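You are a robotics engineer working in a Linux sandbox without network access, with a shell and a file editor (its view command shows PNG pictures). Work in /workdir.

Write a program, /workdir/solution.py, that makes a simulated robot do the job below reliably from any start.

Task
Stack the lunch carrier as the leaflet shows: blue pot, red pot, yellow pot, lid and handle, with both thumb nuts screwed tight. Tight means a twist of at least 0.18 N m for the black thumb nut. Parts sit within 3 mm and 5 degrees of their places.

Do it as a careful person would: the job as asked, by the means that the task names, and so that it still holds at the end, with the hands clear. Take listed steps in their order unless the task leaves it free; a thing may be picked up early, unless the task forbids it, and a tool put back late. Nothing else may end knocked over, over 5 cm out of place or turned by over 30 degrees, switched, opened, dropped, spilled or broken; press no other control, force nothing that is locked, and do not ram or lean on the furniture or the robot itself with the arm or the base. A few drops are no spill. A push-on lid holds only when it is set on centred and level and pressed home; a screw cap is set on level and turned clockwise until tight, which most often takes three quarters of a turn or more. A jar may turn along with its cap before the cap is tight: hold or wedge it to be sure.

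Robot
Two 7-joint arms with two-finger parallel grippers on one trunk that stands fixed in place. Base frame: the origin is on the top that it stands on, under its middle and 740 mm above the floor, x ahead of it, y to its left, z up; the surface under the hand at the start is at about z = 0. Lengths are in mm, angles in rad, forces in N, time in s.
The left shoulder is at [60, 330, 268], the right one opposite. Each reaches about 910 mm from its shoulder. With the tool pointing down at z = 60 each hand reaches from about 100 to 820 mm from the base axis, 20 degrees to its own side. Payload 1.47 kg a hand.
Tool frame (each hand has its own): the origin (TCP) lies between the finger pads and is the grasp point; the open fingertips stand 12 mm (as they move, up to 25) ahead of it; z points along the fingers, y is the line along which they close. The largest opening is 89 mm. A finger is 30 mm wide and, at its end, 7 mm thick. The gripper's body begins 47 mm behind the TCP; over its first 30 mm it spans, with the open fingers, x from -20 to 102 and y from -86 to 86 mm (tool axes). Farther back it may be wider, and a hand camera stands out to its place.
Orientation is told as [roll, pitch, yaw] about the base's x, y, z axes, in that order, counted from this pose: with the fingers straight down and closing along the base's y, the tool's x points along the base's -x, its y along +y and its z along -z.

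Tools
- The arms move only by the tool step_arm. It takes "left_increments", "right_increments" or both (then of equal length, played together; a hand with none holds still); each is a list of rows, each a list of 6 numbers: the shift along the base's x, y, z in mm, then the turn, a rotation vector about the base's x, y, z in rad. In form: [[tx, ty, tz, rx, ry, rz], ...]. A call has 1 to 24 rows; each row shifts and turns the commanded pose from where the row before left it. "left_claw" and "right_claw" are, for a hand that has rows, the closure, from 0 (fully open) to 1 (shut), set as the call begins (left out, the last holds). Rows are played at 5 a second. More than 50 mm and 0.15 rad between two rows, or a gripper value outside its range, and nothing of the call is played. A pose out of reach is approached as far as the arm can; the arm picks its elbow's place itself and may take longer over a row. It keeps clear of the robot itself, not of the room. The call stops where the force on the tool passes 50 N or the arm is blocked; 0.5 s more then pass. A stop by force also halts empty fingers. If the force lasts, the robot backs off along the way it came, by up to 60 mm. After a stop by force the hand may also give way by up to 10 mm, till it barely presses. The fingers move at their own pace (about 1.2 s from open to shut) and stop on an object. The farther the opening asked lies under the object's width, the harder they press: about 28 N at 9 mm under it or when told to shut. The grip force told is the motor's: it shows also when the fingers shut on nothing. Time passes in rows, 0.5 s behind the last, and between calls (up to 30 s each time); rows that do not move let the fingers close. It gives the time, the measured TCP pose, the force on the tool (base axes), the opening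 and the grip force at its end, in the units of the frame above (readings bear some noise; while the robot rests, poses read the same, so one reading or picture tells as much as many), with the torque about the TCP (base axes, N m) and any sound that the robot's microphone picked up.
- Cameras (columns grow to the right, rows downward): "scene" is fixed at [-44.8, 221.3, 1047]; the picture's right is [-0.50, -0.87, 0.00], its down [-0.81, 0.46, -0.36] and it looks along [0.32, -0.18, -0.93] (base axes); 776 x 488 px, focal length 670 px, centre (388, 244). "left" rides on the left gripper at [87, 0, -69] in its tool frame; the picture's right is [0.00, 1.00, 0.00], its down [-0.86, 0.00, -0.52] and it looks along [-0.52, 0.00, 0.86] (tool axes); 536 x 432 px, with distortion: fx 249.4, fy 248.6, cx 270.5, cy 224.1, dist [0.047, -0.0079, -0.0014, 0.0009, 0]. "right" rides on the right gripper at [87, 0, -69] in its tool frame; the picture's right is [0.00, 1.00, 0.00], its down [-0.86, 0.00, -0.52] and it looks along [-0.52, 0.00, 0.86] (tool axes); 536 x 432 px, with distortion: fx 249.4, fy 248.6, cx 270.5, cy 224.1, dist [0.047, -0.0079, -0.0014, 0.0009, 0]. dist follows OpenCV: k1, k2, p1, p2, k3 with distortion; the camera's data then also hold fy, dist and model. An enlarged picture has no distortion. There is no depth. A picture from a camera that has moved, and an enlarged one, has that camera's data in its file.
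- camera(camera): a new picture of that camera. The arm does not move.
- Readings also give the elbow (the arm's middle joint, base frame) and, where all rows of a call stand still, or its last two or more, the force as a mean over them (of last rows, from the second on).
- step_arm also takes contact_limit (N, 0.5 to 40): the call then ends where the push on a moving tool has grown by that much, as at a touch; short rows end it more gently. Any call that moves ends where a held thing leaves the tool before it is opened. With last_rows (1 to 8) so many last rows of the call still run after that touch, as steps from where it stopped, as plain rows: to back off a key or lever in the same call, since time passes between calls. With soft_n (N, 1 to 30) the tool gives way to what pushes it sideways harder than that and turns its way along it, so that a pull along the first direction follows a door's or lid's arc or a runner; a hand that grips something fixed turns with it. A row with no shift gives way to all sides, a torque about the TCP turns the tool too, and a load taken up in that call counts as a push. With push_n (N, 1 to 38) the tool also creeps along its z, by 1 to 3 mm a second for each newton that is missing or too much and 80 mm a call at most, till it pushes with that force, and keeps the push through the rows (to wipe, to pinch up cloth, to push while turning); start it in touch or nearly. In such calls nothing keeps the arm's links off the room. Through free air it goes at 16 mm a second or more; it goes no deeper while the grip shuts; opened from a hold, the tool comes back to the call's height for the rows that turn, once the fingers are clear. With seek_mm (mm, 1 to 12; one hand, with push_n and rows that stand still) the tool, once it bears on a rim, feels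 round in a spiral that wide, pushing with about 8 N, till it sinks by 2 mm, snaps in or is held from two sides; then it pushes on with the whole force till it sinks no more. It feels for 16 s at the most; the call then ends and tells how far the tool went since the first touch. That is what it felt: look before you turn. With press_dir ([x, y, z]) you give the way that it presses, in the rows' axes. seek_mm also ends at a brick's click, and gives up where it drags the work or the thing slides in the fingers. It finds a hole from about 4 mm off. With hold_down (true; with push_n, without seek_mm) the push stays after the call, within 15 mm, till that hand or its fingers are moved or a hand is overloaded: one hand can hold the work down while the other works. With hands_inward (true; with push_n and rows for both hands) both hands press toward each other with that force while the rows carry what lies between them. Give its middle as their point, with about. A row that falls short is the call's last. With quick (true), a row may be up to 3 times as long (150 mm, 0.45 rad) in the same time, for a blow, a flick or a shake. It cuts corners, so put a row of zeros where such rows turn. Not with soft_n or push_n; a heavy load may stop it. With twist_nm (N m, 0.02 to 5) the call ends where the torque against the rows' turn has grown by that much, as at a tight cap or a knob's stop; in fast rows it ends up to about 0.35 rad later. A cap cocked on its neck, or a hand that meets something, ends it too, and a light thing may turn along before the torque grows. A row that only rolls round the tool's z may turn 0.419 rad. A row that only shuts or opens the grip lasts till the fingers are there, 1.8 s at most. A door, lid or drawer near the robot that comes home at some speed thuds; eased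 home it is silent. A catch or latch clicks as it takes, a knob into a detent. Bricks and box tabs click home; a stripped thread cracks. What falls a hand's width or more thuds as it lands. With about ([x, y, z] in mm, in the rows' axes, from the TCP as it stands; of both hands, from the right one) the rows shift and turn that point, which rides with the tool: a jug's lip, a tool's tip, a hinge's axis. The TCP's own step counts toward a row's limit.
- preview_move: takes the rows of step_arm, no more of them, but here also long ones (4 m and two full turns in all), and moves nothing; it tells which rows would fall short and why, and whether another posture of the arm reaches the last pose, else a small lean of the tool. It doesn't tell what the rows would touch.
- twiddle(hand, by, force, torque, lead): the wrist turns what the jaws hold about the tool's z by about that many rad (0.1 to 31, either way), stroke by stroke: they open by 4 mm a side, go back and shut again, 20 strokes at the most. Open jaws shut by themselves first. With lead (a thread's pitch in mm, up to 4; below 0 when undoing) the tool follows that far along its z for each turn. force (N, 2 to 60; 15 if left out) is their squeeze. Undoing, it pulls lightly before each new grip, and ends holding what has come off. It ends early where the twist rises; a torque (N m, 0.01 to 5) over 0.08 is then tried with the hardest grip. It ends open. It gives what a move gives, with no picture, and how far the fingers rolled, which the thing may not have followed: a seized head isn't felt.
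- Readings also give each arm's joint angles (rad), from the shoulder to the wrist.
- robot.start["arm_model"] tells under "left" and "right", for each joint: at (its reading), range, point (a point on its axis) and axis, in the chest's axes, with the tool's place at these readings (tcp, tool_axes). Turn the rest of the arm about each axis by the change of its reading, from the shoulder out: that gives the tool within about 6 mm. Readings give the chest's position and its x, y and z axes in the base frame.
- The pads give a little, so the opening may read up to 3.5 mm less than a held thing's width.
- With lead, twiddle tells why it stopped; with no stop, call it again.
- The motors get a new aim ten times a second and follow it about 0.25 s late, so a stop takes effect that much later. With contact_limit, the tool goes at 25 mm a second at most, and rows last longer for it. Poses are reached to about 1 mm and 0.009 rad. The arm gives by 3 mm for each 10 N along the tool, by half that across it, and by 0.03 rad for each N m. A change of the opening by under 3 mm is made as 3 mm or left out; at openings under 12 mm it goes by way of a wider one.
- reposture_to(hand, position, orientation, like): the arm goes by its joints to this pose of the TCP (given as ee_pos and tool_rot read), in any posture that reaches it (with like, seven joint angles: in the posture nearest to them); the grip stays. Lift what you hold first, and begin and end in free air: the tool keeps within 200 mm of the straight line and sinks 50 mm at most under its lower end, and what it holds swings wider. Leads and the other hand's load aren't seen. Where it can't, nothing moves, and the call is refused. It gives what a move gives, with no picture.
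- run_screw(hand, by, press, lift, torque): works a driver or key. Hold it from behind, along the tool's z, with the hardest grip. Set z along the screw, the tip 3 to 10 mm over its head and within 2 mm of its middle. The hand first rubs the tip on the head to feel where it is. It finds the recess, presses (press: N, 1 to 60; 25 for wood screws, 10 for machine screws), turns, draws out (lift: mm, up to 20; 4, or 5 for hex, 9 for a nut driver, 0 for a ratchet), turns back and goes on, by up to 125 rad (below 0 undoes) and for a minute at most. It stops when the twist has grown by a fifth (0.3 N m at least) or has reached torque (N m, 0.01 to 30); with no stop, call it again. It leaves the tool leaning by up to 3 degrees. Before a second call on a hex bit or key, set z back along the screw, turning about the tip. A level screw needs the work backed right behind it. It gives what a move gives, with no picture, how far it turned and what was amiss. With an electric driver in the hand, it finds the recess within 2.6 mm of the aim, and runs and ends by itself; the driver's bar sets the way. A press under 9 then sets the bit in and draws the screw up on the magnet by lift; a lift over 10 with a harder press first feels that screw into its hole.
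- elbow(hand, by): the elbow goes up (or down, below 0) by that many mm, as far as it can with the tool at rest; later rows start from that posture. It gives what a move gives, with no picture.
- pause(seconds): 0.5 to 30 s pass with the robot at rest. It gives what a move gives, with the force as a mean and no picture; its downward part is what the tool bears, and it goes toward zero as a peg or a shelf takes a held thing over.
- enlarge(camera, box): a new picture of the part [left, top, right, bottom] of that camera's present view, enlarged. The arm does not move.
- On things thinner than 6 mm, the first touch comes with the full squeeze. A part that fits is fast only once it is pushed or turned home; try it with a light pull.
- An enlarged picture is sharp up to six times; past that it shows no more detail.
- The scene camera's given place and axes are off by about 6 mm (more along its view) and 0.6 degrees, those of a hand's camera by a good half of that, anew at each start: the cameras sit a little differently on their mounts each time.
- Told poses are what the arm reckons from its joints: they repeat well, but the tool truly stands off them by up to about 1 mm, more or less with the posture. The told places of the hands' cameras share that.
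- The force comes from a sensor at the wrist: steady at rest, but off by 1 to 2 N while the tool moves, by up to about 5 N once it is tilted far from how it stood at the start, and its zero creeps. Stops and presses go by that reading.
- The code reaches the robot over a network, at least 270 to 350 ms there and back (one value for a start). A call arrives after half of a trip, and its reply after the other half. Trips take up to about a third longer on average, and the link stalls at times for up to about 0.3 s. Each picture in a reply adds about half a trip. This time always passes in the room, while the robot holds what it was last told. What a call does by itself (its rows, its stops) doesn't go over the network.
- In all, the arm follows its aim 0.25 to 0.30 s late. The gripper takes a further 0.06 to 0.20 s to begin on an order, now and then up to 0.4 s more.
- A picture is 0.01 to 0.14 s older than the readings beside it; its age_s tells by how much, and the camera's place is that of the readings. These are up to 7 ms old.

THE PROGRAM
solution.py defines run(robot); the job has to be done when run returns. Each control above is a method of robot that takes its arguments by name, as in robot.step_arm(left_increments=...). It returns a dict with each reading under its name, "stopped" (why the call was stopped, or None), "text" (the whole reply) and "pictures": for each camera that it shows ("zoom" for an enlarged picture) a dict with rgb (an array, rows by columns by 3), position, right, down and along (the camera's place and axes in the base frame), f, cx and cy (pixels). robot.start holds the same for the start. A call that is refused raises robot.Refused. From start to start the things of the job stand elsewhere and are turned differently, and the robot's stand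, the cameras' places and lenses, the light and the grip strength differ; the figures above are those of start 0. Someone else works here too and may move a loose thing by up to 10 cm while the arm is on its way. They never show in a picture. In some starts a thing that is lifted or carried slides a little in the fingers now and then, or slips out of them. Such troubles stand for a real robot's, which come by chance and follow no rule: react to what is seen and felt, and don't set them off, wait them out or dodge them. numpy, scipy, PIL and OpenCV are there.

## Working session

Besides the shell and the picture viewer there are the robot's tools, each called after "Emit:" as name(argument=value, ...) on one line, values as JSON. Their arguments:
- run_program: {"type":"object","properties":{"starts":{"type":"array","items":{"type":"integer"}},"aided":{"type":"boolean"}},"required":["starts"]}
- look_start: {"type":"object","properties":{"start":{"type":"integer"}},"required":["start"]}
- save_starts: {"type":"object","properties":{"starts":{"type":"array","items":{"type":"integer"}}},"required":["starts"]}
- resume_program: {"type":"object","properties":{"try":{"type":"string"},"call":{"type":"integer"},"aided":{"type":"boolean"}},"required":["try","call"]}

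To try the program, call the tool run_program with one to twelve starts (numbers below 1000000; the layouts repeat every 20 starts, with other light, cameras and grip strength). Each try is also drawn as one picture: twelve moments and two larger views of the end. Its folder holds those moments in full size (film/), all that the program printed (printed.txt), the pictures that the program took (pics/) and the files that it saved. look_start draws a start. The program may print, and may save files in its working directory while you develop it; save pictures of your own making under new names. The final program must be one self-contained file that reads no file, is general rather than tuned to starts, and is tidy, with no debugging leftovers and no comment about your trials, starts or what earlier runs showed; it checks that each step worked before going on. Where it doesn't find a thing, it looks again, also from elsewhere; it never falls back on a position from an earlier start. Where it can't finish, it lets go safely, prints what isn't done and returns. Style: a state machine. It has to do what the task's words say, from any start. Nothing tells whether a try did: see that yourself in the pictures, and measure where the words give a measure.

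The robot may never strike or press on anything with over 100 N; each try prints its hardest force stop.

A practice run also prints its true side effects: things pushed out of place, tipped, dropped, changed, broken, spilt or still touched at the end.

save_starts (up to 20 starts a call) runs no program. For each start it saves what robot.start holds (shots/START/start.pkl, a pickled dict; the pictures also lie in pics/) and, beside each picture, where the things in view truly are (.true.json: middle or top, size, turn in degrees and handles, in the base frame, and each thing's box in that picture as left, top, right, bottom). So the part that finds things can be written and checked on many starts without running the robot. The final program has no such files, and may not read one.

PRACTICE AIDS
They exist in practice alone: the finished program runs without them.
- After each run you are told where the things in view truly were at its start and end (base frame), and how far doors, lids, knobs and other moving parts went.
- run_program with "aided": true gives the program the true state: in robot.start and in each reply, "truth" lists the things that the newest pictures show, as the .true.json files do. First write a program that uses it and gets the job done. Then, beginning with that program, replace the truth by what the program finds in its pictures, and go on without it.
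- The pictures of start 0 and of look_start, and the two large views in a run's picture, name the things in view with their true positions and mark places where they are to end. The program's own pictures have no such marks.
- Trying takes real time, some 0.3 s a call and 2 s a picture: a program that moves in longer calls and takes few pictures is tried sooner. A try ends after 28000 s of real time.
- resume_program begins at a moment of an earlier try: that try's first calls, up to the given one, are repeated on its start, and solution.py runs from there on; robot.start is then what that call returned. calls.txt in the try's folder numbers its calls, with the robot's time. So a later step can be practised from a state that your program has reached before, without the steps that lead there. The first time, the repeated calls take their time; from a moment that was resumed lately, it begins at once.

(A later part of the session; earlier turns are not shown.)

```bash
cd /workdir && cat src/a_geometry.py src/e_parts.py; cat tmp/e4.py | head -20; cat dev/debug.py
```

```text
"""Stack the lunch carrier: blue pot, red pot, yellow pot, lid, handle and two thumb nuts.

Things are found and measured by fitting edge models to the hand cameras' pictures. The
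camera of the carrying hand sees both the part and the rods, so that each part is aimed
relative to the rods and not by dead reckoning. A state machine takes the parts in turn.
Lengths are in mm, angles in rad, poses are 4 x 4 matrices.
"""
import math
from collections import Counter, namedtuple
from contextlib import suppress
from dataclasses import dataclass
from itertools import product

import cv2
import numpy as np
from scipy.spatial.transform import Rotation

# ------------------------------------------------------------------------------------ poses

inverse = np.linalg.inv
length = np.linalg.norm
FINGERS_DOWN = np.diag([-1.0, 1.0, -1.0, 1.0])


def rigid(x=0.0, y=0.0, z=0.0, rx=0.0, ry=0.0, rz=0.0):
    """The pose with this place and this rotation vector."""
    pose = np.eye(4)
    pose[:3, :3] = Rotation.from_rotvec([rx, ry, rz]).as_matrix()
    pose[:3, 3] = x, y, z
    return pose


def numbers(pose):
    """Place and rotation vector of a pose: the inverse of rigid."""
    return np.r_[pose[:3, 3], Rotation.from_matrix(pose[:3, :3]).as_rotvec()]


def increment(start, goal):
    """Shift and turn, in the base's axes, that lead from one pose to another."""
    return np.r_[goal[:3, 3] - start[:3, 3], numbers(goal @ inverse(start))[3:]]


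def apply(pose, points):
    return np.asarray(points, float) @ pose[:3, :3].T + pose[:3, 3]


def at_height(pose, z):
    return rigid(z=z - pose[2, 3]) @ pose


def wrap(angle):
    return (angle + math.pi) % math.tau - math.pi


def yaw_of(pose):
    """The turn about the vertical of a roughly upright pose."""
    return math.atan2(pose[1, 0] - pose[0, 1], pose[0, 0] + pose[1, 1])


def tilt_of(pose):
    return math.acos(min(1.0, abs(pose[2, 2])))


def levelled(pose):
    return rigid(*pose[:3, 3], rz=yaw_of(pose))


def pinned(pose, point, place):
    """The pose, shifted so that a point of its frame comes to a place."""
    return rigid(*(place - apply(pose, point))) @ pose


def apart(a, b):
    """The level distance between two poses."""
    return length(a[:2, 3] - b[:2, 3])


def is_near(a, b, shift, turn):
    change = increment(a, b)
    return length(change[:3]) < shift and length(change[3:]) < turn


def tool_pose(place, yaw, pitch=0.0):
    return rigid(*place, rz=yaw) @ rigid(ry=pitch) @ FINGERS_DOWN


# ------------------------------------------------------------------------------------ parts

# pose: the tool's pose in the part's frame. opening: the fingers' on their way to it; with none, they
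# press on the part to slide it. penalty: what it is worse than the best. release: the tool's pose, over
# a spot, at which it sets the part down tipped over.
Grasp = namedtuple("Grasp", "pose opening penalty release", defaults=[None])
# seat: its pose in the finished carrier. twist: what a nut has to bear, in N m.
Part = namedtuple("Part", "task name kind seat twist", defaults=[0.0])
Sighting = namedtuple("Sighting", "kind pose")

SNUG, TIGHT_ENOUGH, TIGHT = 0.12, 0.2, 0.26
HALF_TURNS = (0.0, math.pi)
CROSSWISE = (math.pi / 2, -math.pi / 2)
ALL_ROUND = np.arange(30) * math.tau / 30
LEANS = (0, 0.3, -0.3, 0.5, -0.5)


@dataclass(eq=False)
class Kind:
    """A sort of part, lying one way up."""

    shape: Shape
    least_score: float  # what its edges must fit by
    grasps: list
    width: float  # what the fingers read when they hold it
    leeway: float = 0.0  # how much less they read if they take it the narrow way
    top: float = 0.0  # the height of what they hold it by
    entry: float = 0.0  # the height at which a rod enters it


def pinch(point, yaw, lean, aside, depth, width):
    """The tool's pose with a point between the pads, so far aside from their middle and short of their tips."""
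    return tool_pose(point, yaw, lean) @ rigid(-aside, 0, depth - fingertip(width))


def nut_grasps(yaws, penalty):
    """Upright if it may be, leaning near the arm's base, off-centre near a rim."""
    return [Grasp(pinch((0, 0, 3 + 11 * abs(lean)), yaw, lean, shift - 12 * lean, 0, 25), 36,
                  penalty + 20 * abs(lean) + abs(shift)) for yaw, lean, shift in product(yaws, LEANS, (0, 4, -4))]


def nut_slides(penalty):
    """Shut fingers on a nut's upper face, to draw it out of a corner."""
    return [Grasp(pinch((0, 0, NUT_HEIGHT), yaw, lean, -11 * np.sign(lean), 0, 0), 0, penalty + 20 * abs(lean))
            for yaw, lean in product(ALL_ROUND, LEANS)]


def tipping_grasp(points, yaw, leans, aside, depth, width):
    """A grasp whose lean and point differ between picking up and setting down."""
    pose, release = (pinch(point, yaw, lean, aside, depth, width) for point, lean in zip(points, leans))
    return Grasp(pose, width + 13, 10 * abs(leans[0]), release)


POTS = Kind(POT, 0.38, [Grasp(tool_pose((0, side * POT_WALL, 49.5), yaw), 24, 0) for side in SIDES for yaw in HALF_TURNS],
            width=6.8, top=POT_HEIGHT, entry=32.5)
LIDS = Kind(LID, 0.5, [Grasp(tool_pose((0, 0, 42), yaw), 48, 0) for yaw in ALL_ROUND], width=26, top=31)
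HANDLES = Kind(HANDLE, 0.42, [Grasp(tool_pose((0, 0, 63), yaw), 42, 0) for yaw in HALF_TURNS], width=17.5, top=63)
NUTS = Kind(NUT, 0.5, nut_grasps(ALL_ROUND, 0) + nut_slides(25), width=26.5, top=NUT_HEIGHT)

# A part that has dropped may lie another way up. The wrist tips it by about a quarter turn at a time.
POSTS = ((0, -22, 9.5), (0, 0, 58))
TOPPLED_HANDLES = Kind(TOPPLED_HANDLE, 0.4, [
    tipping_grasp(POSTS, math.pi / 2, (-0.45, 1.2), 4, 3, 70),
    tipping_grasp(POSTS, -math.pi / 2, (1.0, -0.66), -10, 5.8, 70),
    *(Grasp(pinch(POSTS[0], yaw, 0, 0, 7, 70), 83, 40) for yaw in CROSSWISE)], width=68.5)
NUTS_ON_SIDE = Kind(NUT_ON_SIDE, 0.42, [
    tipping_grasp(((0, 0, 13.2), (0, 0, 12)), math.pi / 2, (-0.4, 0.85), -6, 3, 25),
    tipping_grasp(((0, 0, 13.2), (0, 0, 12)), -math.pi / 2, (1.0, -0.3), -1.8, 1.7, 25),
    *nut_grasps(CROSSWISE, 40), *nut_grasps(HALF_TURNS, 45)], width=26.5, leeway=11.5)
NUTS_ON_HEAD = Kind(NUT_ON_HEAD, 0.4, [
    *(tipping_grasp(((0, 0, 5.7), (0, 0, 13.8)), yaw, (1.0, -0.45), -10.5, 0.9, 25) for yaw in ALL_ROUND),
    *nut_grasps(ALL_ROUND, 40), *nut_slides(65)], width=26.5)

# A nut that is tightened alone tips the stack, so the first is left snug till the second is tight.
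PARTS = [Part("stacking the blue pot", "blue pot", POTS, rigid(z=6)),
         Part("stacking the red pot", "red pot", POTS, rigid(z=46)),
         Part("stacking the yellow pot", "yellow pot", POTS, rigid(z=86)),
         Part("setting on the lid", "lid", LIDS, rigid(z=124.5)),
         Part("setting on the handle", "handle", HANDLES, rigid(z=126)),
         Part("screwing on the first nut", "nut", NUTS, rigid(ROD_X, 0, 162), SNUG),
         Part("screwing the second nut tight", "nut", NUTS, rigid(-ROD_X, 0, 162), TIGHT),
         Part("tightening the first nut", "nut", NUTS, rigid(ROD_X, 0, 162), TIGHT)]


def carrier_shape(parts):
    """The frame with these parts on it; it is first sought by the uppermost."""
    layers = [FRAME] + [part.kind.shape.raised(part.seat[2, 3]) for part in parts if part.kind is not NUTS]
    return Shape([layers[-1].top], [layers[-1].edges[len(layers[-1].top):]] + [layer.edges for layer in layers[-3:-1]],
                 sum((layer.posts for layer in layers), []), sum((layer.solids for layer in layers), []), turns=45)


def ring_colours(view, pose, radius, z):
    return view.colours(apply(pose, arc(0, z, radius, 40)[:, :3])) + 5


def brightness(view, pose, radius, z):
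    return np.median(ring_colours(view, pose, radius, z).mean(1))


def name_of(kind, view, fit, expected=False):
    """What a fitted part is, going by its edges and its colours; None if it is nothing.

    Less is asked of the edges of a part that is just where it was expected.
    """
    pose, least = fit.pose, kind.least_score * (0.72 if expected else 1)
    if fit.score < least or weakest_side(kind.shape, view, pose) < 0.6 * least:
        return None
    if kind is NUTS_ON_SIDE:
        around = pinned(view.camera, (0, 0, 0), apply(pose, kind.shape.centre))
        inner, outer = (ring_colours(view, around, radius, 0)[:, 0] for radius in (5.5, 21))
        return "nut" if np.median(inner) < 0.75 * np.percentile(outer, 30) else None
    if kind is POTS:
        red, green, blue = np.vstack([ring_colours(view, pose, 51, 38), ring_colours(view, pose, 52, 30)]).T
        shares = {"blue pot": 2 * np.mean(blue > red), "red pot": np.mean(green < 0.5 * red),
                  "yellow pot": np.mean((green > 0.62 * red) & (blue < 0.55 * green))}
        return max(shares, key=shares.get)
    if kind is LIDS:
        return "lid" if brightness(view, pose, 7, 31) < 0.75 * brightness(view, pose, 45, 8) else None
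    return "handle" if kind in (HANDLES, TOPPLED_HANDLES) else "nut"


def nut_at(view, place):
    """The nut that lies about at this place, whichever way up; None if none shows there."""
    place = at_height(place, TRAY_FLOOR / 2)
    standing, rolling = np.array([[4.5, 4.5, 3, 0.002, roll, 0.3] for roll in (0.002, 0.25)])
    rough = [measure(NUT_ON_SIDE, [view], place @ rigid(rz=yaw), rolling, tries=1).pose for yaw in np.arange(8) * math.tau / 8]
    lying = levelled(max(rough, key=lambda pose: weakest_side(NUT_ON_SIDE, view, pose)))
    fits = [(kind, measure(kind.shape, [view], place, standing)) for kind in (NUTS, NUTS_ON_HEAD)]
    fits += [(NUTS_ON_SIDE, measure(NUT_ON_SIDE, [view], lying @ rigid(rz=yaw), rolling * (0.6, 0.6, 0.6, 1, 1, 0.6), tries=3))
             for yaw in HALF_TURNS]
    for kind, fit in sorted(fits, key=lambda pair: -pair[1].score / pair[0].least_score):
        if name_of(kind, view, fit):
            pose, centre = levelled(fit.pose if kind is NUTS_ON_SIDE else place), kind.shape.centre
            return Sighting(kind, pinned(pose, centre, apply(fit.pose, centre)))
    return None


def sightings(shape, view, foot):
    """Fits of a standing shape of which most is in the picture, the best first and none twice."""
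    fits = [measure(shape, [view], pose, shape.standing(2.5), tries=1) for pose in candidates(shape, view, foot, 5)]
    kept = []
    for fit in sorted(fits, key=lambda fit: -fit.score):
        whole = len(shape.seen_from(apply(inverse(fit.pose), view.camera[:3, 3]))[0])
        if fit.shown > 0.65 * whole and all(apart(fit.pose, other.pose) > 20 for other in kept):
            kept.append(fit)
    return kept


import sys; sys.path.insert(0,'/workdir/tmp')
from ed import sub
sub('f_job.py','''        if min(assess(carrier, [view], fit.pose).score for view in views) < 0.3:
            return self.seek_carrier
''','''        worst = min(assess(carrier, [view], fit.pose).score for view in views)
        if worst < 0.3 or not is_near(self.frame, fit.pose, 20, 0.12):
            return self.seek_carrier
''')
sub('f_job.py','''tolerance=1.0).score < 0.2:
            raise Setback("the carrier is not where it was")
''','''tolerance=1.0).score < 0.2:
            return self.seek_carrier
''')
sub('a_geometry.py','''def tool_pose(''','''def is_near(a, b, shift, turn):
    change = increment(a, b)
    return length(change[:3]) < shift and length(change[3:]) < turn


def tool_pose(''')
sub('d_arm.py','''    def is_at(self, goal):


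# ---- dev only
import pickle, os, builtins
def dp(*a): open('dbg.txt','a').write(' '.join(map(str,a))+'\n')
def print(*a): dp('>>',*a); builtins.print(*a)
import time; T0=time.time()
np.set_printoptions(precision=1, suppress=True, linewidth=200)
TRUTH, LAST, DBG = {}, {}, dict(n=0, draw=True, verbose=1, keep=('HANDLE','NUT'))
def _tr(name):
    key={'lid':'lid','handle':'handle','nut':'nut','frame':'frame'}.get(name,name.split()[0])
    return [t for t in TRUTH.get('now',[]) if key in t['name']]
def _ts(name): return ' '.join('%s/%d/t%s'%([int(c) for c in t['centre']],t['yaw'],t['tilt']) for t in _tr(name)).replace(', ',',')
def _ps(p): return '-' if p is None else '%s/%.1f/t%.1f'%(p[:3,3],math.degrees(yaw_of(p)),math.degrees(tilt_of(p)))
_vi=View.__init__
def _vinit(self,picture,camera,blockers=()): _vi(self,picture,camera,blockers); self.pic=picture
View.__init__=_vinit
_measure=measure
def measure(shape,views,guess,spread,blockers=(),tries=4):
    fit=_measure(shape,views,guess,spread,blockers,tries)
    if tries>1:
        nm=[k for k in ('POT','LID','HANDLE','NUT','FRAME','NUT_ON_HEAD','TOPPLED_HANDLE') if globals()[k] is shape]; nm=nm[0] if nm else 'carrier'
        DBG['n']+=1
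        if DBG['verbose']>0: dp('   m%d %s %s sc %.2f n %d'%(DBG['n'],nm,_ps(fit.pose),fit.score,fit.shown),[round(float(assess(shape,[v],fit.pose,blockers).score),2) for v in views] if len(views)>1 else '',_ts(nm.lower()) if nm in('HANDLE','LID','NUT') and TRUTH else '')
        if nm in DBG.get('keep',()): pickle.dump(dict(views=[dict(pic=v.pic,cam=v.camera,block=v.blockers) for v in views],guess=guess,spread=spread,blockers=blockers,fit=tuple(fit),truth=TRUTH.get('now'),r={k:v for k,v in LAST.get('arm',{}).items() if k not in('pictures','truth')}),open('m%03d_%s.pkl'%(DBG['n'],nm),'wb'))
        if DBG['draw']:
            ims=[]
            for v in views:
                im=np.clip(v.rgb,0,255).astype(np.uint8)[:,:,::-1].copy()
                for u,w in v.pixels(v.outline(shape,fit.pose,blockers)[1]): cv2.circle(im,(int(u*16),int(w*16)),14,(0,255,0),-1,cv2.LINE_AA,4)
                ims.append(im)
            cv2.imwrite('m%03d_%s.jpg'%(DBG['n'],nm),np.hstack(ims))
    return fit
def _wrap(robot):
    for meth in ('step_arm','enlarge','twiddle','pause','reposture_to','elbow'):
        def mk(f,meth):
            def g(**k):
                r=f(**k)
                if r.get('truth'): TRUTH['now']=r['truth']
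                LAST['r']=r
                if meth!='enlarge':
                    h=k.get('hand') or ('left' if 'left_increments' in k else 'right')
                    open('log.txt','a').write('%.1f %s %s n%d %s | %s %s F%s T%s op%.1f q3 %.2f q7 %.2f %s\n'%(r['t'],meth,h[0],len(k.get(h+'_increments',())),{a:(round(b,2) if isinstance(b,float) else b) for a,b in k.items() if 'incr' not in a},r[h+'_ee_pos'],r[h+'_tool_rot'],r[h+'_force'],r[h+'_ft_torque'],r[h+'_opening'],r[h+'_joint angles'][2],r[h+'_joint angles'][6],r['stopped'] or ''))
                    extra=set(r)-LAST.setdefault('keys',set(r))
                    extra={e for e in extra if not e.startswith(('stops so far','stopped in','strokes','fingers rolled','truth','pictures')) and 'mean force' not in e and 'joints allow' not in e}
                    if extra: dp('   extra',{e:r[e] for e in extra})
                    open('text.txt','a').write(r['text']+'\n\n')
                if meth=='step_arm': LAST.setdefault('tw',[]).append(r[('left' if 'left_increments' in k else 'right')+'_ft_torque'][2])
                if 't' in r: LAST['t']=r['t']; LAST['arm']=r
                if meth!='enlarge' and (r['stopped'] or meth=='twiddle'):
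                    h=k.get('hand') or ('left' if 'left_increments' in k else 'right')
                    dp('   !',meth,str(r['stopped'])[:60],r[h+'_ee_pos'],r[h+'_force'],r[h+'_opening'])
                return r
            return g
        setattr(robot,meth,mk(getattr(robot,meth),meth))
_STATES=[k for k in ('search','calibrate','approach','pick','aim','thread','lower','screw','start_nut','tighten','inspect','put_down','seek_carrier','recover','finish','give_up','inspect_nut','slide','take_nut') if hasattr(Job,k)]
def _kn(k): return [n for n,v in globals().items() if v is k and n.isupper()][0]
def _mk(name,f):
    def g(self,*a):
        if DBG['verbose']>=0: dp('%.0fs %s %s'%(LAST.get('t',0),name,PARTS[min(len(self.stacked),7)].name),'' if self.upright else _kn(self.kind))
        keep=dict(stacked=len(self.stacked),seen={n:[(_kn(k),p) for k,p in v] for n,v in self.seen.items()},fixtures=self.fixtures,kind=_kn(self.kind),frame=self.frame,place=self.place,held=self.held,grasp=self.grasp,seat=self.seat,hand=self.arm.name,arms={n:(m.mount_error,m.camera_shift,m.calibrated) for n,m in self.arms.items()})
        keep['grasp']=self.grasp and tuple(self.grasp); pickle.dump(keep,open('state_%04d_%s.pkl'%(LAST.get('t',0),name),'wb'))
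        LAST['tw']=[]
        try: return f(self,*a)
        finally:
            if name in('tighten','screw'): dp('   tw',' '.join('%d'%round(100*t) for t in LAST['tw']))
            if DBG['verbose']>0 and TRUTH and name in('aim','approach','inspect','inspect_nut'): dp('   true frame',_ts('frame'),'part',_ts(PARTS[min(len(self.stacked),7)].name))
    g.__name__=name
    return g
for k in _STATES: setattr(Job,k,_mk(k,getattr(Job,k)))
_na=nut_at
def nut_at(view,place):
    old=dict(DBG); DBG.update(verbose=0,draw=False,keep=()); r=_na(view,place); DBG.update(verbose=old['verbose'],draw=old['draw'],keep=old['keep'])
    cv2.imwrite('m%03d_nutat.jpg'%DBG['n'],np.clip(view.rgb,0,255).astype(np.uint8)[:,:,::-1])
    dp('   m%d nut_at'%DBG['n'],place[:2,3],r and (_kn(r.kind)+' '+_ps(r.pose)+' %.2f'%assess(r.kind.shape,[view],r.pose).score)); return r
_bg=Job.best_grasp
def _bg2(self):
    g=_bg(self)
    if g: dp('   grasp',self.arm.name,'open',g.opening,'lean %.2f'%numbers(rigid(rz=-yaw_of(g.pose@FINGERS_DOWN))@g.pose@FINGERS_DOWN)[4],'yaw %.2f'%yaw_of(self.place@g.pose@FINGERS_DOWN),'tip' if g.release is not None else '')
    return g
Job.best_grasp=_bg2
_mh=Job.measure_hold
def _mh2(self,*a):
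    old=self.held; r=_mh(self,*a); d=increment(old,self.held)
    if DBG['verbose']>0 or length(d[:3])>1.5: dp('   slid',d*[1,1,1,57.3,57.3,57.3],'held',self.held[:3,3],'open',self.arm.opening)
    return r
Job.measure_hold=_mh2
def resumed(robot,folder,t,name='*'):
    import glob
    start=pickle.load(open('/workdir/runs/%s/start.pkl'%folder,'rb')); now=robot.start
    robot.start={**start,**{k:v for k,v in now.items() if k.startswith(('left_','right_'))}}
    _wrap(robot); job=Job(robot); restore(job,min(sorted(glob.glob('/workdir/runs/%s/state_*_%s.pkl'%(folder,name))),key=lambda p:abs(int(p.split('state_')[1][:4])-t))); return job
def restore(job,path):
    k=pickle.load(open(path,'rb')); job.stacked=PARTS[:k['stacked']]; job.arm=job.arms[k['hand']]
    for n in('frame','place','held','grasp','seat'): setattr(job,n,k.get(n))
    if 'kind' in k: job.kind=globals()[k['kind']]; job.fixtures=k['fixtures']; job.seen={n:[Sighting(globals()[a],p) for a,p in v] for n,v in k['seen'].items()}
    else:
        job.kind=job.part.kind; K={p.name:p.kind for p in PARTS}; job.seen={n:[Sighting(K[n],p) for p in v] for n,v in k['seen'].items() if n in K}
        job.fixtures={f:(k['seen'][n][0],S) for f,n,S in (('tray','tray',TRAY_RIM),('pegs','handle',HANDLE_PEGS)) if n in k['seen']}
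    job.grasp=job.grasp and Grasp(*job.grasp)
    for n,(a,b,c) in k['arms'].items(): m=job.arms[n]; m.mount_error,m.camera_shift,m.calibrated=a,b,c
_run=run
def run(robot):
    pickle.dump(robot.start,open('start.pkl','wb')); _wrap(robot); _run(robot); dp('real %.0f s, cpu %.0f s'%(time.time()-T0,time.process_time()))
```

```bash
cd /workdir && cat src/b_shapes.py src/c_vision.py
```

```text
# ----------------------------------------------------------------------------------- shapes

ROD_X = 74.0
ROD_TOP = 176.6
POT_HEIGHT = 44.0
POT_WALL = 54.0
NUT_HEIGHT, NUT_MIDDLE = 15.0, 9.3
TOPPLED = math.radians(95)
TRAY_FLOOR = 5.0
TRAY_HALF = np.array([150.0, 130.0])
SIDES = (1, -1)


def arc(x, z, radius, count, about=0.0, half=math.pi, near=False):
    """Edge samples of a level arc: rows of point, tangent and the way it must face."""
    angle = about + half * ((2 * np.arange(count) + 1) / count - 1)
    out = np.c_[np.cos(angle), np.sin(angle), np.zeros(count)]
    return np.c_[[x, 0, z] + radius * out, np.cross([0, 0, 1], out), out * near]


def line(start, end, count, facing=(0, 0, 0)):
    """Edge samples of a straight edge."""
    way = np.subtract(end, start)
    points = start + np.outer((np.arange(count) + 0.5) / count, way)
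    return np.c_[points, np.tile(np.r_[way / length(way), facing], (count, 1))]


def hidden(points, eye, solids):
    """Which points lie behind upright cylinders, given as x, y, radius, bottom, top."""
    ray = eye - points
    rise = np.where(abs(ray[:, 2]) < 1e-6, 1e-6, ray[:, 2])
    covered = np.zeros(len(points), bool)
    for x, y, radius, bottom, top in solids:
        enter, leave = np.clip(np.sort([(z - points[:, 2]) / rise for z in (bottom, top)], 0), 0, 1)
        off = points[:, :2] - (x, y)
        nearest = np.clip(-(off * ray[:, :2]).sum(1) / (ray[:, :2] ** 2 + 1e-9).sum(1), enter, leave)
        covered |= (leave > enter) & (length(off + nearest[:, None] * ray[:, :2], axis=1) < radius)
    return covered


class Shape:
    """Edge model of a thing, with the origin under its middle and x along its length.

    top: the edges that lie in about one level plane; the thing is first sought by them.
    edges: its other sharp edges. posts: cylinders (x, radius, bottom, top, samples) that
    show an outline. solids: cylinders that hide what lies behind them. bores: holes
    (x, radius, bottom, top) whose lower edge shows through them. turns: in how many steps
    it is sought through half a turn.
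    """

    def __init__(self, top, edges=(), posts=(), solids=(), turns=1, bores=()):
        self.top = np.vstack(top)
        self.edges = np.vstack([*top, *edges])
        self.posts, self.solids, self.bores = list(posts), list(solids), bores
        self.yaws = np.arange(turns) * math.pi / turns
        self.reach = length(self.edges[:, :2], axis=1).max()
        self.centre = np.array([0, 0, (self.edges[:, 2].min() + self.edges[:, 2].max()) / 2])

    def standing(self, off, height=3.0):
        """The spread of the pose of this thing on a level surface, if its edges are so far off."""
        return np.array([off, off, height, 0.002, 0.002, off / self.reach])

    def held(self):
        """The spread of the pose of this thing in the fingers, where it may slide."""
        return np.array([3, 3, 4, 0.07, 0.07, 3 / self.reach])

    def raised(self, z):
        """The same shape, standing so much higher."""
        lift = np.r_[0, 0, z, np.zeros(6)]
        return Shape([self.top + lift], [self.edges[len(self.top):] + lift],
                     [(x, radius, bottom + z, top + z, count) for x, radius, bottom, top, count in self.posts],
                     [(x, y, radius, bottom + z, top + z) for x, y, radius, bottom, top in self.solids])

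    def seen_from(self, eye):
        """Points and tangents of the edges that show from a place in the thing's frame."""
        edges = [self.edges]
        for x, radius, bottom, top, count in self.posts:
            bearing = math.atan2(eye[1], eye[0] - x)
            aside = math.acos(radius / max(radius, math.hypot(eye[0] - x, eye[1])))
            for angle in (bearing + aside, bearing - aside):
                foot = [x + radius * math.cos(angle), radius * math.sin(angle)]
                edges.append(line(foot + [bottom], foot + [top], count))
        edges = np.vstack(edges)
        points, facing = edges[:, :3], edges[:, 6:]
        sight = (eye - points) / length(eye - points, axis=1, keepdims=True)
        edges = edges[(~facing.any(1) | ((facing * sight).sum(1) > 0.15)) & ~hidden(points, eye, self.solids)]
        for x, radius, bottom, top in self.bores:
            lower = arc(x, bottom, radius, 36)
            exits = lower[:, :2] + (eye[:2] - lower[:, :2]) * (top - bottom) / (eye[2] - bottom)
            edges = np.vstack([edges, lower[length(exits - (x, 0), axis=1) < radius - 0.8]])
        return edges[:, :3], edges[:, 3:6]


class Tipped(Shape):
    """A shape turned about its x by an angle, with the point at middle on its z axis at this height."""

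    def __init__(self, shape, angle, middle, height, solids, turns):
        self.upright, self.pose = shape, rigid(z=height, rx=angle) @ rigid(z=-middle)
        points, tangents = self.seen_from(np.array([0, 0, 400]))
        super().__init__([np.c_[points, tangents, 0 * points]], solids=solids, turns=turns)
        self.yaws, self.centre = np.r_[self.yaws, self.yaws + math.pi], np.array([0, 0, height])

    def seen_from(self, eye):
        eye = apply(inverse(self.pose), eye)
        points, tangents = self.upright.seen_from(eye)
        across = abs(tangents @ eye) < 0.8 * length(eye)
        return apply(self.pose, points[across]), tangents[across] @ self.pose[:3, :3].T


def eyelet(side, radius, hole, bottom, top):
    """Upper edges and lower edge of a ring that goes over a rod."""
    x, outward = side * ROD_X, math.acos(side)
    return ([arc(x, top, radius, 26, outward, 2.15), arc(x, top, hole, 20)],
            [arc(x, bottom, radius, 14, outward, 2.15, near=True)])


def pot_shape():
    top = [arc(0, POT_HEIGHT, 55.45, 70), arc(0, POT_HEIGHT, 52.3, 70)]
    edges, solids = [arc(0, 4.5, 56, 50, near=True)], [(0, 0, 55.0, 4.5, 43)]
    for side in SIDES:
        upper, lower = eyelet(side, 11.0, 4.0, 32.5, 39.5)
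        top += upper + [line([side * 57, y, 39.5], [side * 65, y, 39.5], 4) for y in (8, -8)]
        edges += lower
        solids += [(side * ROD_X, 0, 10.4, 33, 39), (side * 61, 0, 7.6, 33, 39)]
    return Shape(top, edges, [(0, 56, 6, 41, 6)], solids, turns=36)


def lid_shape():
    return Shape([arc(0, 8.1, 56, 110)], [arc(0, 30.8, 12.8, 36), arc(0, 17.5, 12.8, 24, near=True)],
                 [(0, 12.8, 19, 29, 4)], [(0, 0, 12.2, 10, 30), (0, 0, 55.4, 5, 7.6)])


def handle_shape():
    top, edges, solids = [], [], []
    for side in SIDES:
        upper, lower = eyelet(side, 11.4, 4.2, 30.3, 36.1)
        top += upper + [line([side * 38, y, 36], [side * 64, y, 36], 12) for y in (9.7, -9.7)]
        edges += lower + [arc(side * ROD_X, 0, 7.8, 14, near=True)]
        edges += [line([-30, side * 9.7, 36], [30, side * 9.7, 36], 10),
                  line([-62, side * 9.7, 30.1], [62, side * 9.7, 30.1], 20, (0, side, 0))]
        edges += [line([side * x, -6, 71.2], [side * x, 6, 71.2], 7) for x in (32.3, 34.6)]
        for y in (6.85, -6.85):
            edges += [line([side * 34.8, y, 39], [side * 34.8, y, 70], 14, (side, 0, 0)),
                      line([side * 32.4, y, 71.2], [side * 34.5, y, 71.2], 6)]
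        solids += [(side * ROD_X, 0, 10.8, 31, 35.4), (side * ROD_X, 0, 7.2, 0, 31)]
        solids += [(side * 33.3, y, 1.2, 36, 70.5) for y in np.linspace(-5.4, 5.4, 7)]
    solids += [(x, 0, 8.5, 55, 70) for x in range(-24, 25, 6)]
    solids += [(x, 0, 9.0, 31, 35) for x in range(-63, 64, 7)]
    return Shape(top, edges, [(side * ROD_X, 7.8, 1, 29, 7) for side in SIDES], solids, turns=60,
                 bores=[(side * ROD_X, 4.4, 0, 36.1) for side in SIDES])


def toppled_handle_shape():
    edges = [line([-62, 9.7, z], [62, 9.7, z], 24) for z in (30.1, 36)]
    solids = [(x, 2, 6, 0, 22) for x in range(-80, 81, 10)] + [(x, -26, 9, 0, 18) for x in (-26, -13, 0, 13, 26)]
    for side in SIDES:
        edges += [line([side * x, 6.85, 38], [side * x, 6.85, 70], 12) for x in (32.3, 34.6)]
        edges += [arc(side * ROD_X, z, radius, 10, math.pi / 2, 1.3) for z, radius in ((0, 7.8), (36.1, 11.4))]
        solids += [(side * ROD_X, y, 8, 0, 22) for y in (15, 28)]
    return Tipped(Shape(edges, posts=[(side * ROD_X, 7.8, 1, 29, 14) for side in SIDES]), TOPPLED, 36, 11.2, solids, turns=60)


def lobes(z, count, near=False):
    """Edge samples of a nut's wavy rim."""
    out, along, facing = np.split(arc(0, 0, 1, count, near=near), 3, axis=1)
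    phase = 10 * np.arctan2(out[:, 1:2], out[:, :1])
    radius = 13.45 + 0.45 * np.cos(phase)
    way = radius * along - 4.5 * np.sin(phase) * out
    return np.c_[radius * out + [0, 0, z], way / length(way, axis=1, keepdims=True), facing]


def nut_shape():
    return Shape([lobes(14.8, 80), arc(0, NUT_HEIGHT, 3.26, 20)], [lobes(3.6, 60, near=True)],
                 solids=[(0, 0, 12.4, 3.6, 14.5)], turns=20)


def tipped_nut_shape(angle, height):
    edges = [lobes(14.8, 60), lobes(3.6, 60), arc(0, 0.2, 9.6, 60), arc(0, 0, 4.3, 24), arc(0, NUT_HEIGHT, 3.26, 20)]
    solids = [(0, 0, 12.6, 3.9, 14.5), (0, 0, 9.0, 0.5, 4)]
    return Tipped(Shape(edges, (), [(0, 13.7, 4, 14.5, 10), (0, 9.6, 0.5, 3.5, 3)], solids), angle, NUT_MIDDLE, height,
                  [(0, 0, 14, 0, 2 * height)], turns=12)


def frame_shape():
    top, edges, posts = [], [], []
    for side in SIDES:
        top += [arc(0, 5.8, 60, 40, side * math.pi / 2, 1.35),
                line([side * 83.7, -10, 5.8], [side * 83.7, 10, 5.8], 7)]
        top += [line([side * 60, y, 5.8], [side * 83, y, 5.8], 8) for y in (11.4, -11.4)]
        edges += [arc(side * ROD_X, ROD_TOP, 2.0, 10)]
        posts += [(side * ROD_X, 2.9, 20, 153, 36), (side * ROD_X, 2.9, 157, 174.5, 12)]
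    return Shape(top, edges, posts, [(side * ROD_X, 0, 2.6, 0, 175) for side in SIDES], turns=36)


def tray_shape():
    def border(inset, z):
        x, y = TRAY_HALF - inset
        return ([line([18 - x, side * y, z], [x - 18, side * y, z], 40) for side in SIDES]
                + [line([side * x, 18 - y, z], [side * x, y - 18, z], 36) for side in SIDES])

    return Shape(border(1, 16), border(4.5, 16) + border(6, TRAY_FLOOR), turns=90)


def tray_rim():
    """The rim of the tray, as a row of upright cylinders."""
    corners = [arc(0, 0, 18, 5, math.atan2(y, x), math.pi / 4)[:, :2] + (x, y) * (TRAY_HALF - 19)
               for x, y in product(SIDES, SIDES)]
    return [(*point * (1 - 2 / TRAY_HALF), 3.5, 0, 17) for point in np.vstack([TRAY.top[:, :2], *corners])]


POT, LID, HANDLE, NUT = pot_shape(), lid_shape(), handle_shape(), nut_shape()
TOPPLED_HANDLE = toppled_handle_shape()
NUT_ON_SIDE, NUT_ON_HEAD = tipped_nut_shape(math.pi / 2, 13.2), tipped_nut_shape(math.pi, 5.7)
FRAME, TRAY = frame_shape(), tray_shape()
TRAY_RIM = tray_rim()
HANDLE_PEGS = [(side * ROD_X, 0, 3.5, 0, 20) for side in SIDES]
TRUNK = [(0, 0, 50, 0, 400)]


# ----------------------------------------------------------------------------------- vision

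EDGE_BINS = 12
CELL, CELLS = 1.5, 480
Fit = namedtuple("Fit", "pose score shown")


class EdgeMap:
    """Thin edges of a picture, sorted by their direction, for matching a model against."""

    def __init__(self, image):
        gx, gy = (cv2.Sobel(image, cv2.CV_32F, dx, 1 - dx, scale=0.25) for dx in (1, 0))
        xx, yy, xy = (gx * gx).sum(2), (gy * gy).sum(2), (gx * gy).sum(2)
        angle = 0.5 * np.arctan2(2 * xy, xx - yy)
        size = np.sqrt(0.5 * (xx + yy + np.hypot(xx - yy, 2 * xy)))
        rows, columns = np.indices(size.shape, np.float32)
        strength = edge_strength(size, image.mean(2))
        for side in SIDES:
            strength *= size >= cv2.remap(size, columns + side * np.cos(angle), rows + side * np.sin(angle),
                                          cv2.INTER_LINEAR)
        bins = np.arange(EDGE_BINS, dtype=np.float32)[:, None, None] * math.pi / EDGE_BINS
        self.thin = strength * np.exp(4 * (np.cos(2 * (angle - bins)) - 1))
        self.widened = {}

    def within(self, pixels):
        """The edges widened by so many pixels; clutter, with edges of all directions, counts less."""
        pixels = 1.4 ** round(math.log(max(pixels, 1.0), 1.4))
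        if pixels not in self.widened:
            wide = np.minimum(1, [cv2.GaussianBlur(m, (0, 0), pixels) * 2.5 * pixels for m in self.thin])
            self.widened[pixels] = wide - 0.7 * wide.mean(0)
        return self.widened[pixels]


def edge_strength(gradient, brightness):
    contrast = (gradient / (brightness + 30)) ** 2
    return contrast / (contrast + 0.045 ** 2)


def direction_bins(tangents):
    normal = np.arctan2(tangents[..., 0], -tangents[..., 1])
    return np.round(normal * EDGE_BINS / math.pi).astype(int) % EDGE_BINS


def sample(image, pixels):
    pixels = pixels.astype(np.float32)
    return cv2.remap(image, pixels[..., 0], pixels[..., 1], cv2.INTER_LINEAR, borderMode=cv2.BORDER_REPLICATE)


class View:
    """A picture free of distortion, its camera's pose, and the solids that block the sight."""

    def __init__(self, picture, camera, blockers=()):
        self.rgb = cv2.GaussianBlur(picture["rgb"].astype(np.float32), (0, 0), 0.9)
        self.image = 2 * self.rgb - self.rgb.mean(2, keepdims=True)
        self.camera, self.blockers = camera, list(blockers)
        self.focal = picture["f"]
        self.centre = np.array([picture["cx"], picture["cy"]]) - 0.5
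        self.limit = np.array(self.image.shape[1::-1]) - 1
        self.edges = EdgeMap(self.image)

    def pixels(self, local):
        """Where points in the camera's frame show."""
        return self.focal * local[..., :2] / np.maximum(local[..., 2:], 1.0) + self.centre

    def shows(self, points, blockers=()):
        """Which points of the base frame lie in the picture and in clear sight."""
        pixels = self.pixels(apply(inverse(self.camera), points))
        clear = ((pixels > 3) & (pixels < self.limit - 3)).all(1)
        for pose, solids in [*self.blockers, *blockers]:
            back = inverse(pose)
            clear &= ~hidden(apply(back, points), apply(back, self.camera[:3, 3]), solids)
        return clear

    def colours(self, points):
        return sample(self.rgb, self.pixels(apply(inverse(self.camera), points))[None])[0]

    def outline(self, shape, pose, blockers, camera=None):
        """The shape's edges in sight: points in its frame and the camera's, tangents in the picture."""
        to_camera = inverse(self.camera if camera is None else camera) @ pose
        points, tangents = shape.seen_from(inverse(to_camera)[:3, 3])
        clear = self.shows(apply(pose, points), blockers)
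        local, way = apply(to_camera, points[clear]), tangents[clear] @ to_camera[:3, :3].T
        flat = way[:, :2] - local[:, :2] / local[:, 2:] * way[:, 2:]
        return points[clear], local, flat / (length(flat, axis=1, keepdims=True) + 1e-9)

    def agreement(self, shape, pose, trials, tolerance, blockers=()):
        """For each trial change of the pose, how well each edge sample lies on a picture's edge."""
        points, local, tangents = self.outline(shape, pose, blockers)
        if not len(points):
            return np.zeros((len(trials), 0))
        to_camera = inverse(self.camera) @ pose
        axes = (to_camera[:3, :3] @ Rotation.from_rotvec(trials[:, 3:]).as_matrix()).astype(np.float32)
        places = apply(to_camera, shape.centre + trials[:, :3]).astype(np.float32)
        moved = (points - shape.centre).astype(np.float32) @ axes.transpose(0, 2, 1) + places[:, None]
        pixels = np.clip(self.pixels(moved) + 0.5, 0, self.limit).astype(int)
        edges = self.edges.within(tolerance * self.focal / np.median(local[:, 2]))
        return edges[direction_bins(tangents), pixels[..., 1], pixels[..., 0]]

    def edge_offsets(self, local, tangents, reach):
        """How many pixels across each sample the nearest good edge lies, and a weight for it."""
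        normals = np.c_[-tangents[:, 1], tangents[:, 0]]
        steps = np.arange(-int(3 * reach) - 3, int(3 * reach) + 4)
        across = self.pixels(local)[:, None] + steps[:, None] * normals[:, None]
        profile = sum(sample(self.image, across + along * tangents[:, None]) for along in (-1.5, 0, 1.5)) / 3
        slope = length(profile[:, 2:] - profile[:, :-2], axis=2)
        before, here, after = slope[:, :-2], slope[:, 1:-1], slope[:, 2:]
        crests = edge_strength(here / 2, profile[:, 2:-2].mean(2)) * ((here >= before) & (here > after))
        offsets = steps[2:-2] + np.clip(0.5 * (before - after) / np.minimum(before - 2 * here + after, -1e-6), -1, 1)
        weights = crests * np.exp(-0.5 * (offsets / reach) ** 2)
        best = np.arange(len(local)), weights.argmax(1)
        return normals, offsets[best], weights[best] / reach ** 2


def nudged(shape, pose, change):
    """The pose changed by a shift and a turn about the shape's centre, in its own axes."""
    return pose @ rigid(*shape.centre) @ rigid(*change) @ rigid(*-shape.centre)


def assess(shape, views, pose, blockers=(), tolerance=0.5):
    found = np.hstack([view.agreement(shape, pose, np.zeros((1, 6)), tolerance, blockers) for view in views])
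    return Fit(pose, found.mean() if found.size else 0.0, found.size)


def weakest_side(shape, view, pose):
    """How well those edges fit whose direction fits worst; a table's or a tray's edge runs only one way."""
    weights = (view.outline(shape, pose, ())[2] @ arc(0, 0, 1, 12)[:, :2].T) ** 8
    return (view.agreement(shape, pose, np.zeros((1, 6)), 0.5)[0] @ weights / (weights.sum(0) + 1e-6)).min()


def search(shape, views, pose, spread, blockers, random):
    """Random search, from coarse to fine; each round draws as the best of the last lay."""
    travel = max(spread[:3].max(), spread[3:].max() * shape.reach)
    scale, mix = 1.0, np.diag(spread)
    while scale * travel > 0.25:
        trials = np.vstack([np.zeros(6), random.normal(size=(1500, 6)) @ mix])
        tolerance = max(0.3, 0.25 * scale * travel)
        found = sum(view.agreement(shape, pose, trials, tolerance, blockers).sum(1) for view in views)
        best = trials[np.argsort(-found)[:50]]
        pose = nudged(shape, pose, best[0])
        scale *= 0.7
        mix = np.linalg.cholesky(np.cov(best.T) + np.diag(0.15 * scale * spread) ** 2).T
    return pose


def refine(shape, views, pose, prior, spread, blockers=(), mount_spread=None, first_cameras=None):
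    """Least squares on the edges, held to a prior pose by the spread.

    With mount_spread, an error of the camera's mount, common to all views, is fitted too.
    Gives the pose and that error.
    """
    wobble = [0.2] * 3 + [0.0005] * 3
    spreads = np.r_[spread, np.full(6, 1e-6) if mount_spread is None else mount_spread, wobble * len(views)]
    state = np.zeros((2 + len(views), 6))
    centred = rigid(*shape.centre)
    state[0] = numbers(inverse(prior @ centred) @ pose @ centred)
    for index, camera in enumerate(first_cameras or ()):
        state[2 + index] = numbers(inverse(views[index].camera) @ camera)
    for reach in (0.9, 0.7, 0.55, 0.45, 0.35, 0.3, 0.25, 0.25):
        pose = nudged(shape, prior, state[0])
        normal, pull = np.diag(spreads ** -2.0), -state.ravel() * spreads ** -2.0
        for index, view in enumerate(views):
            camera = view.camera @ rigid(*(state[1] + state[2 + index]))
            points, local, tangents = view.outline(shape, pose, blockers, camera)
            if not len(points):
                continue
            pixels = max(1.0, reach * view.focal / np.median(local[:, 2]))
            normals, offsets, weights = view.edge_offsets(local, tangents, pixels)
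            gain = np.c_[normals, -(normals * local[:, :2]).sum(1) / local[:, 2]] * view.focal / local[:, 2:]
            own = gain @ camera[:3, :3].T @ pose[:3, :3]
            slopes = np.zeros((len(points), *state.shape))
            slopes[:, 0] = np.c_[own, np.cross(points - shape.centre, own)]
            slopes[:, 1] = slopes[:, 2 + index] = -np.c_[gain, np.cross(local, gain)]
            slopes = slopes.reshape(len(points), -1)
            normal += slopes.T @ (slopes * weights[:, None])
            pull += slopes.T @ (weights * offsets)
        state += np.linalg.solve(normal, pull).reshape(state.shape)
    return nudged(shape, prior, state[0]), state[1]


def measure(shape, views, guess, spread, blockers=(), tries=4):
    """Fit a shape to pictures, from a guess that is off by about the spread."""
    fits = []
    for seed in range(tries):
        pose = search(shape, views, guess, spread, blockers, np.random.default_rng(seed))
        pose, _ = refine(shape, views, pose, guess, spread, blockers)
        fits.append(assess(shape, views, pose, blockers))
    return max(fits, key=lambda fit: fit.score * math.sqrt(fit.shown))


def track(shape, view, guess):
    """Fit a shape that may have slid or tipped, seeking ever wider till it fits well."""
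    best = measure(shape, [view], guess, shape.held())
    for scale, tries in ((2.5, 10), (6, 16)):
        if best.score < 0.48:
            fit = measure(shape, [view], guess, scale * shape.held(), tries=tries)
            best = fit if fit.score > best.score + 0.02 else best
    return best


def ground_plan(view, level):
    """The picture as it falls on a level plane: each cell's place and colour, and whether it shows."""
    eye, along = view.camera[:3, 3], view.camera[:3, 2]
    corner = (eye + along * (level - eye[2]) / along[2])[:2] - CELL * CELLS / 2
    rows, columns = np.indices((CELLS, CELLS))
    ground = np.dstack([corner[0] + CELL * columns, corner[1] + CELL * rows, np.full(rows.shape, level)])
    pixels = view.pixels(apply(inverse(view.camera), ground))
    return ground, sample(view.image, pixels), ((pixels > 2) & (pixels < view.limit - 2)).all(2)


def peaks(votes, count):
    """Row and column of the highest peaks."""
    for _ in range(count):
        row, column = np.unravel_index(votes.argmax(), votes.shape)
        yield row, column
        votes[max(0, row - 6):row + 7, max(0, column - 6):column + 7] = -1


def candidates(shape, view, foot, count):
    """The likeliest poses of a shape that stands at this height anywhere in the picture."""
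    ground, image, inside = ground_plan(view, foot + np.median(shape.top[:, 2]))
    margin = int(shape.reach / CELL) + 2
    edges = np.pad(EdgeMap(image).within(1.4) * inside, ((0, 0), (margin, margin), (margin, margin)))
    best, best_yaw = np.full((2, CELLS // 2, CELLS // 2), -1.0)
    for yaw in shape.yaws:
        turn = rigid(rz=yaw)
        cells = np.round(apply(turn, shape.top[:, :3])[:, :2] / CELL).astype(int) + margin
        votes = sum(edges[direction, v:v + CELLS:2, u:u + CELLS:2]
                    for (u, v), direction in zip(cells, direction_bins(apply(turn, shape.top[:, 3:6]))))
        best_yaw[votes > best] = yaw
        best = np.maximum(best, votes)
    return [rigid(*ground[2 * row, 2 * column, :2], foot, rz=best_yaw[row, column]) for row, column in peaks(best, count)]


def spots(view, level, count):
    """Places of a nut's size that are darker and less red than nearly all round them."""
    ground, image, inside = ground_plan(view, level)
    red = np.log(cv2.GaussianBlur(image[..., 0], (0, 0), 3.5 / CELL).clip(0) + 30)
    ring = np.round(arc(0, 0, 23 / CELL, 12)[:, :2]).astype(int)
    contrast = np.sort([np.roll(red, shift, (0, 1)) - red for shift in ring], axis=0)
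    votes = (contrast[1] * inside)[::2, ::2]
    return [ground[2 * row, 2 * column] for row, column in peaks(votes, count) if votes[row, column] > 0.04]


def calibrate(shape, views, guess):
    """Fit a standing shape and the error of the camera's mount to views from several sides."""
    spread = np.array([5.0, 5.0, 5.0, 0.008, 0.008, 0.03])
    singles = [measure(shape, [view], guess, spread).pose for view in views]
    cameras = [guess @ inverse(single) @ view.camera for single, view in zip(singles, views)]
    pose, error = refine(shape, views, guess, guess, shape.standing(10, 5), (), [3, 3, 6] + [0.007] * 3, cameras)
    return pose, rigid(*error)
```

```bash
cd /workdir; ls runs | tail -20; ls runs/038_start*/ | head -40
```

```text
034_start66
034_start67
034_start68
034_start69
034_start70
034_start71
035_start62
036_start62
037_start62
037_start65
037_start72
037_start73
037_start74
037_start76
038_start73
038_start74
038_start75
038_start77
038_start78
038_start79
runs/038_start73/:
calls.txt
dbg.txt
film
film.png
log.txt
m001_POT.jpg
m002_POT.jpg
m003_POT.jpg
m004_POT.jpg
m005_POT.jpg
m006_POT.jpg
m007_carrier.jpg
m008_POT.jpg
m009_FRAME.jpg
m010_POT.jpg
m011_POT.jpg
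m012_POT.jpg
m013_POT.jpg
m014_POT.jpg
m015_POT.jpg
m016_POT.jpg
m017_POT.jpg
m018_POT.jpg
m019_carrier.jpg
m020_POT.jpg
m021_carrier.jpg
m022_POT.jpg
m023_FRAME.jpg
m024_POT.jpg
m025_POT.jpg
m026_POT.jpg
m027_POT.jpg
m028_POT.jpg
m029_carrier.jpg
m030_POT.jpg
m031_FRAME.jpg
m032_POT.jpg
m033_POT.jpg
m034_POT.jpg
```

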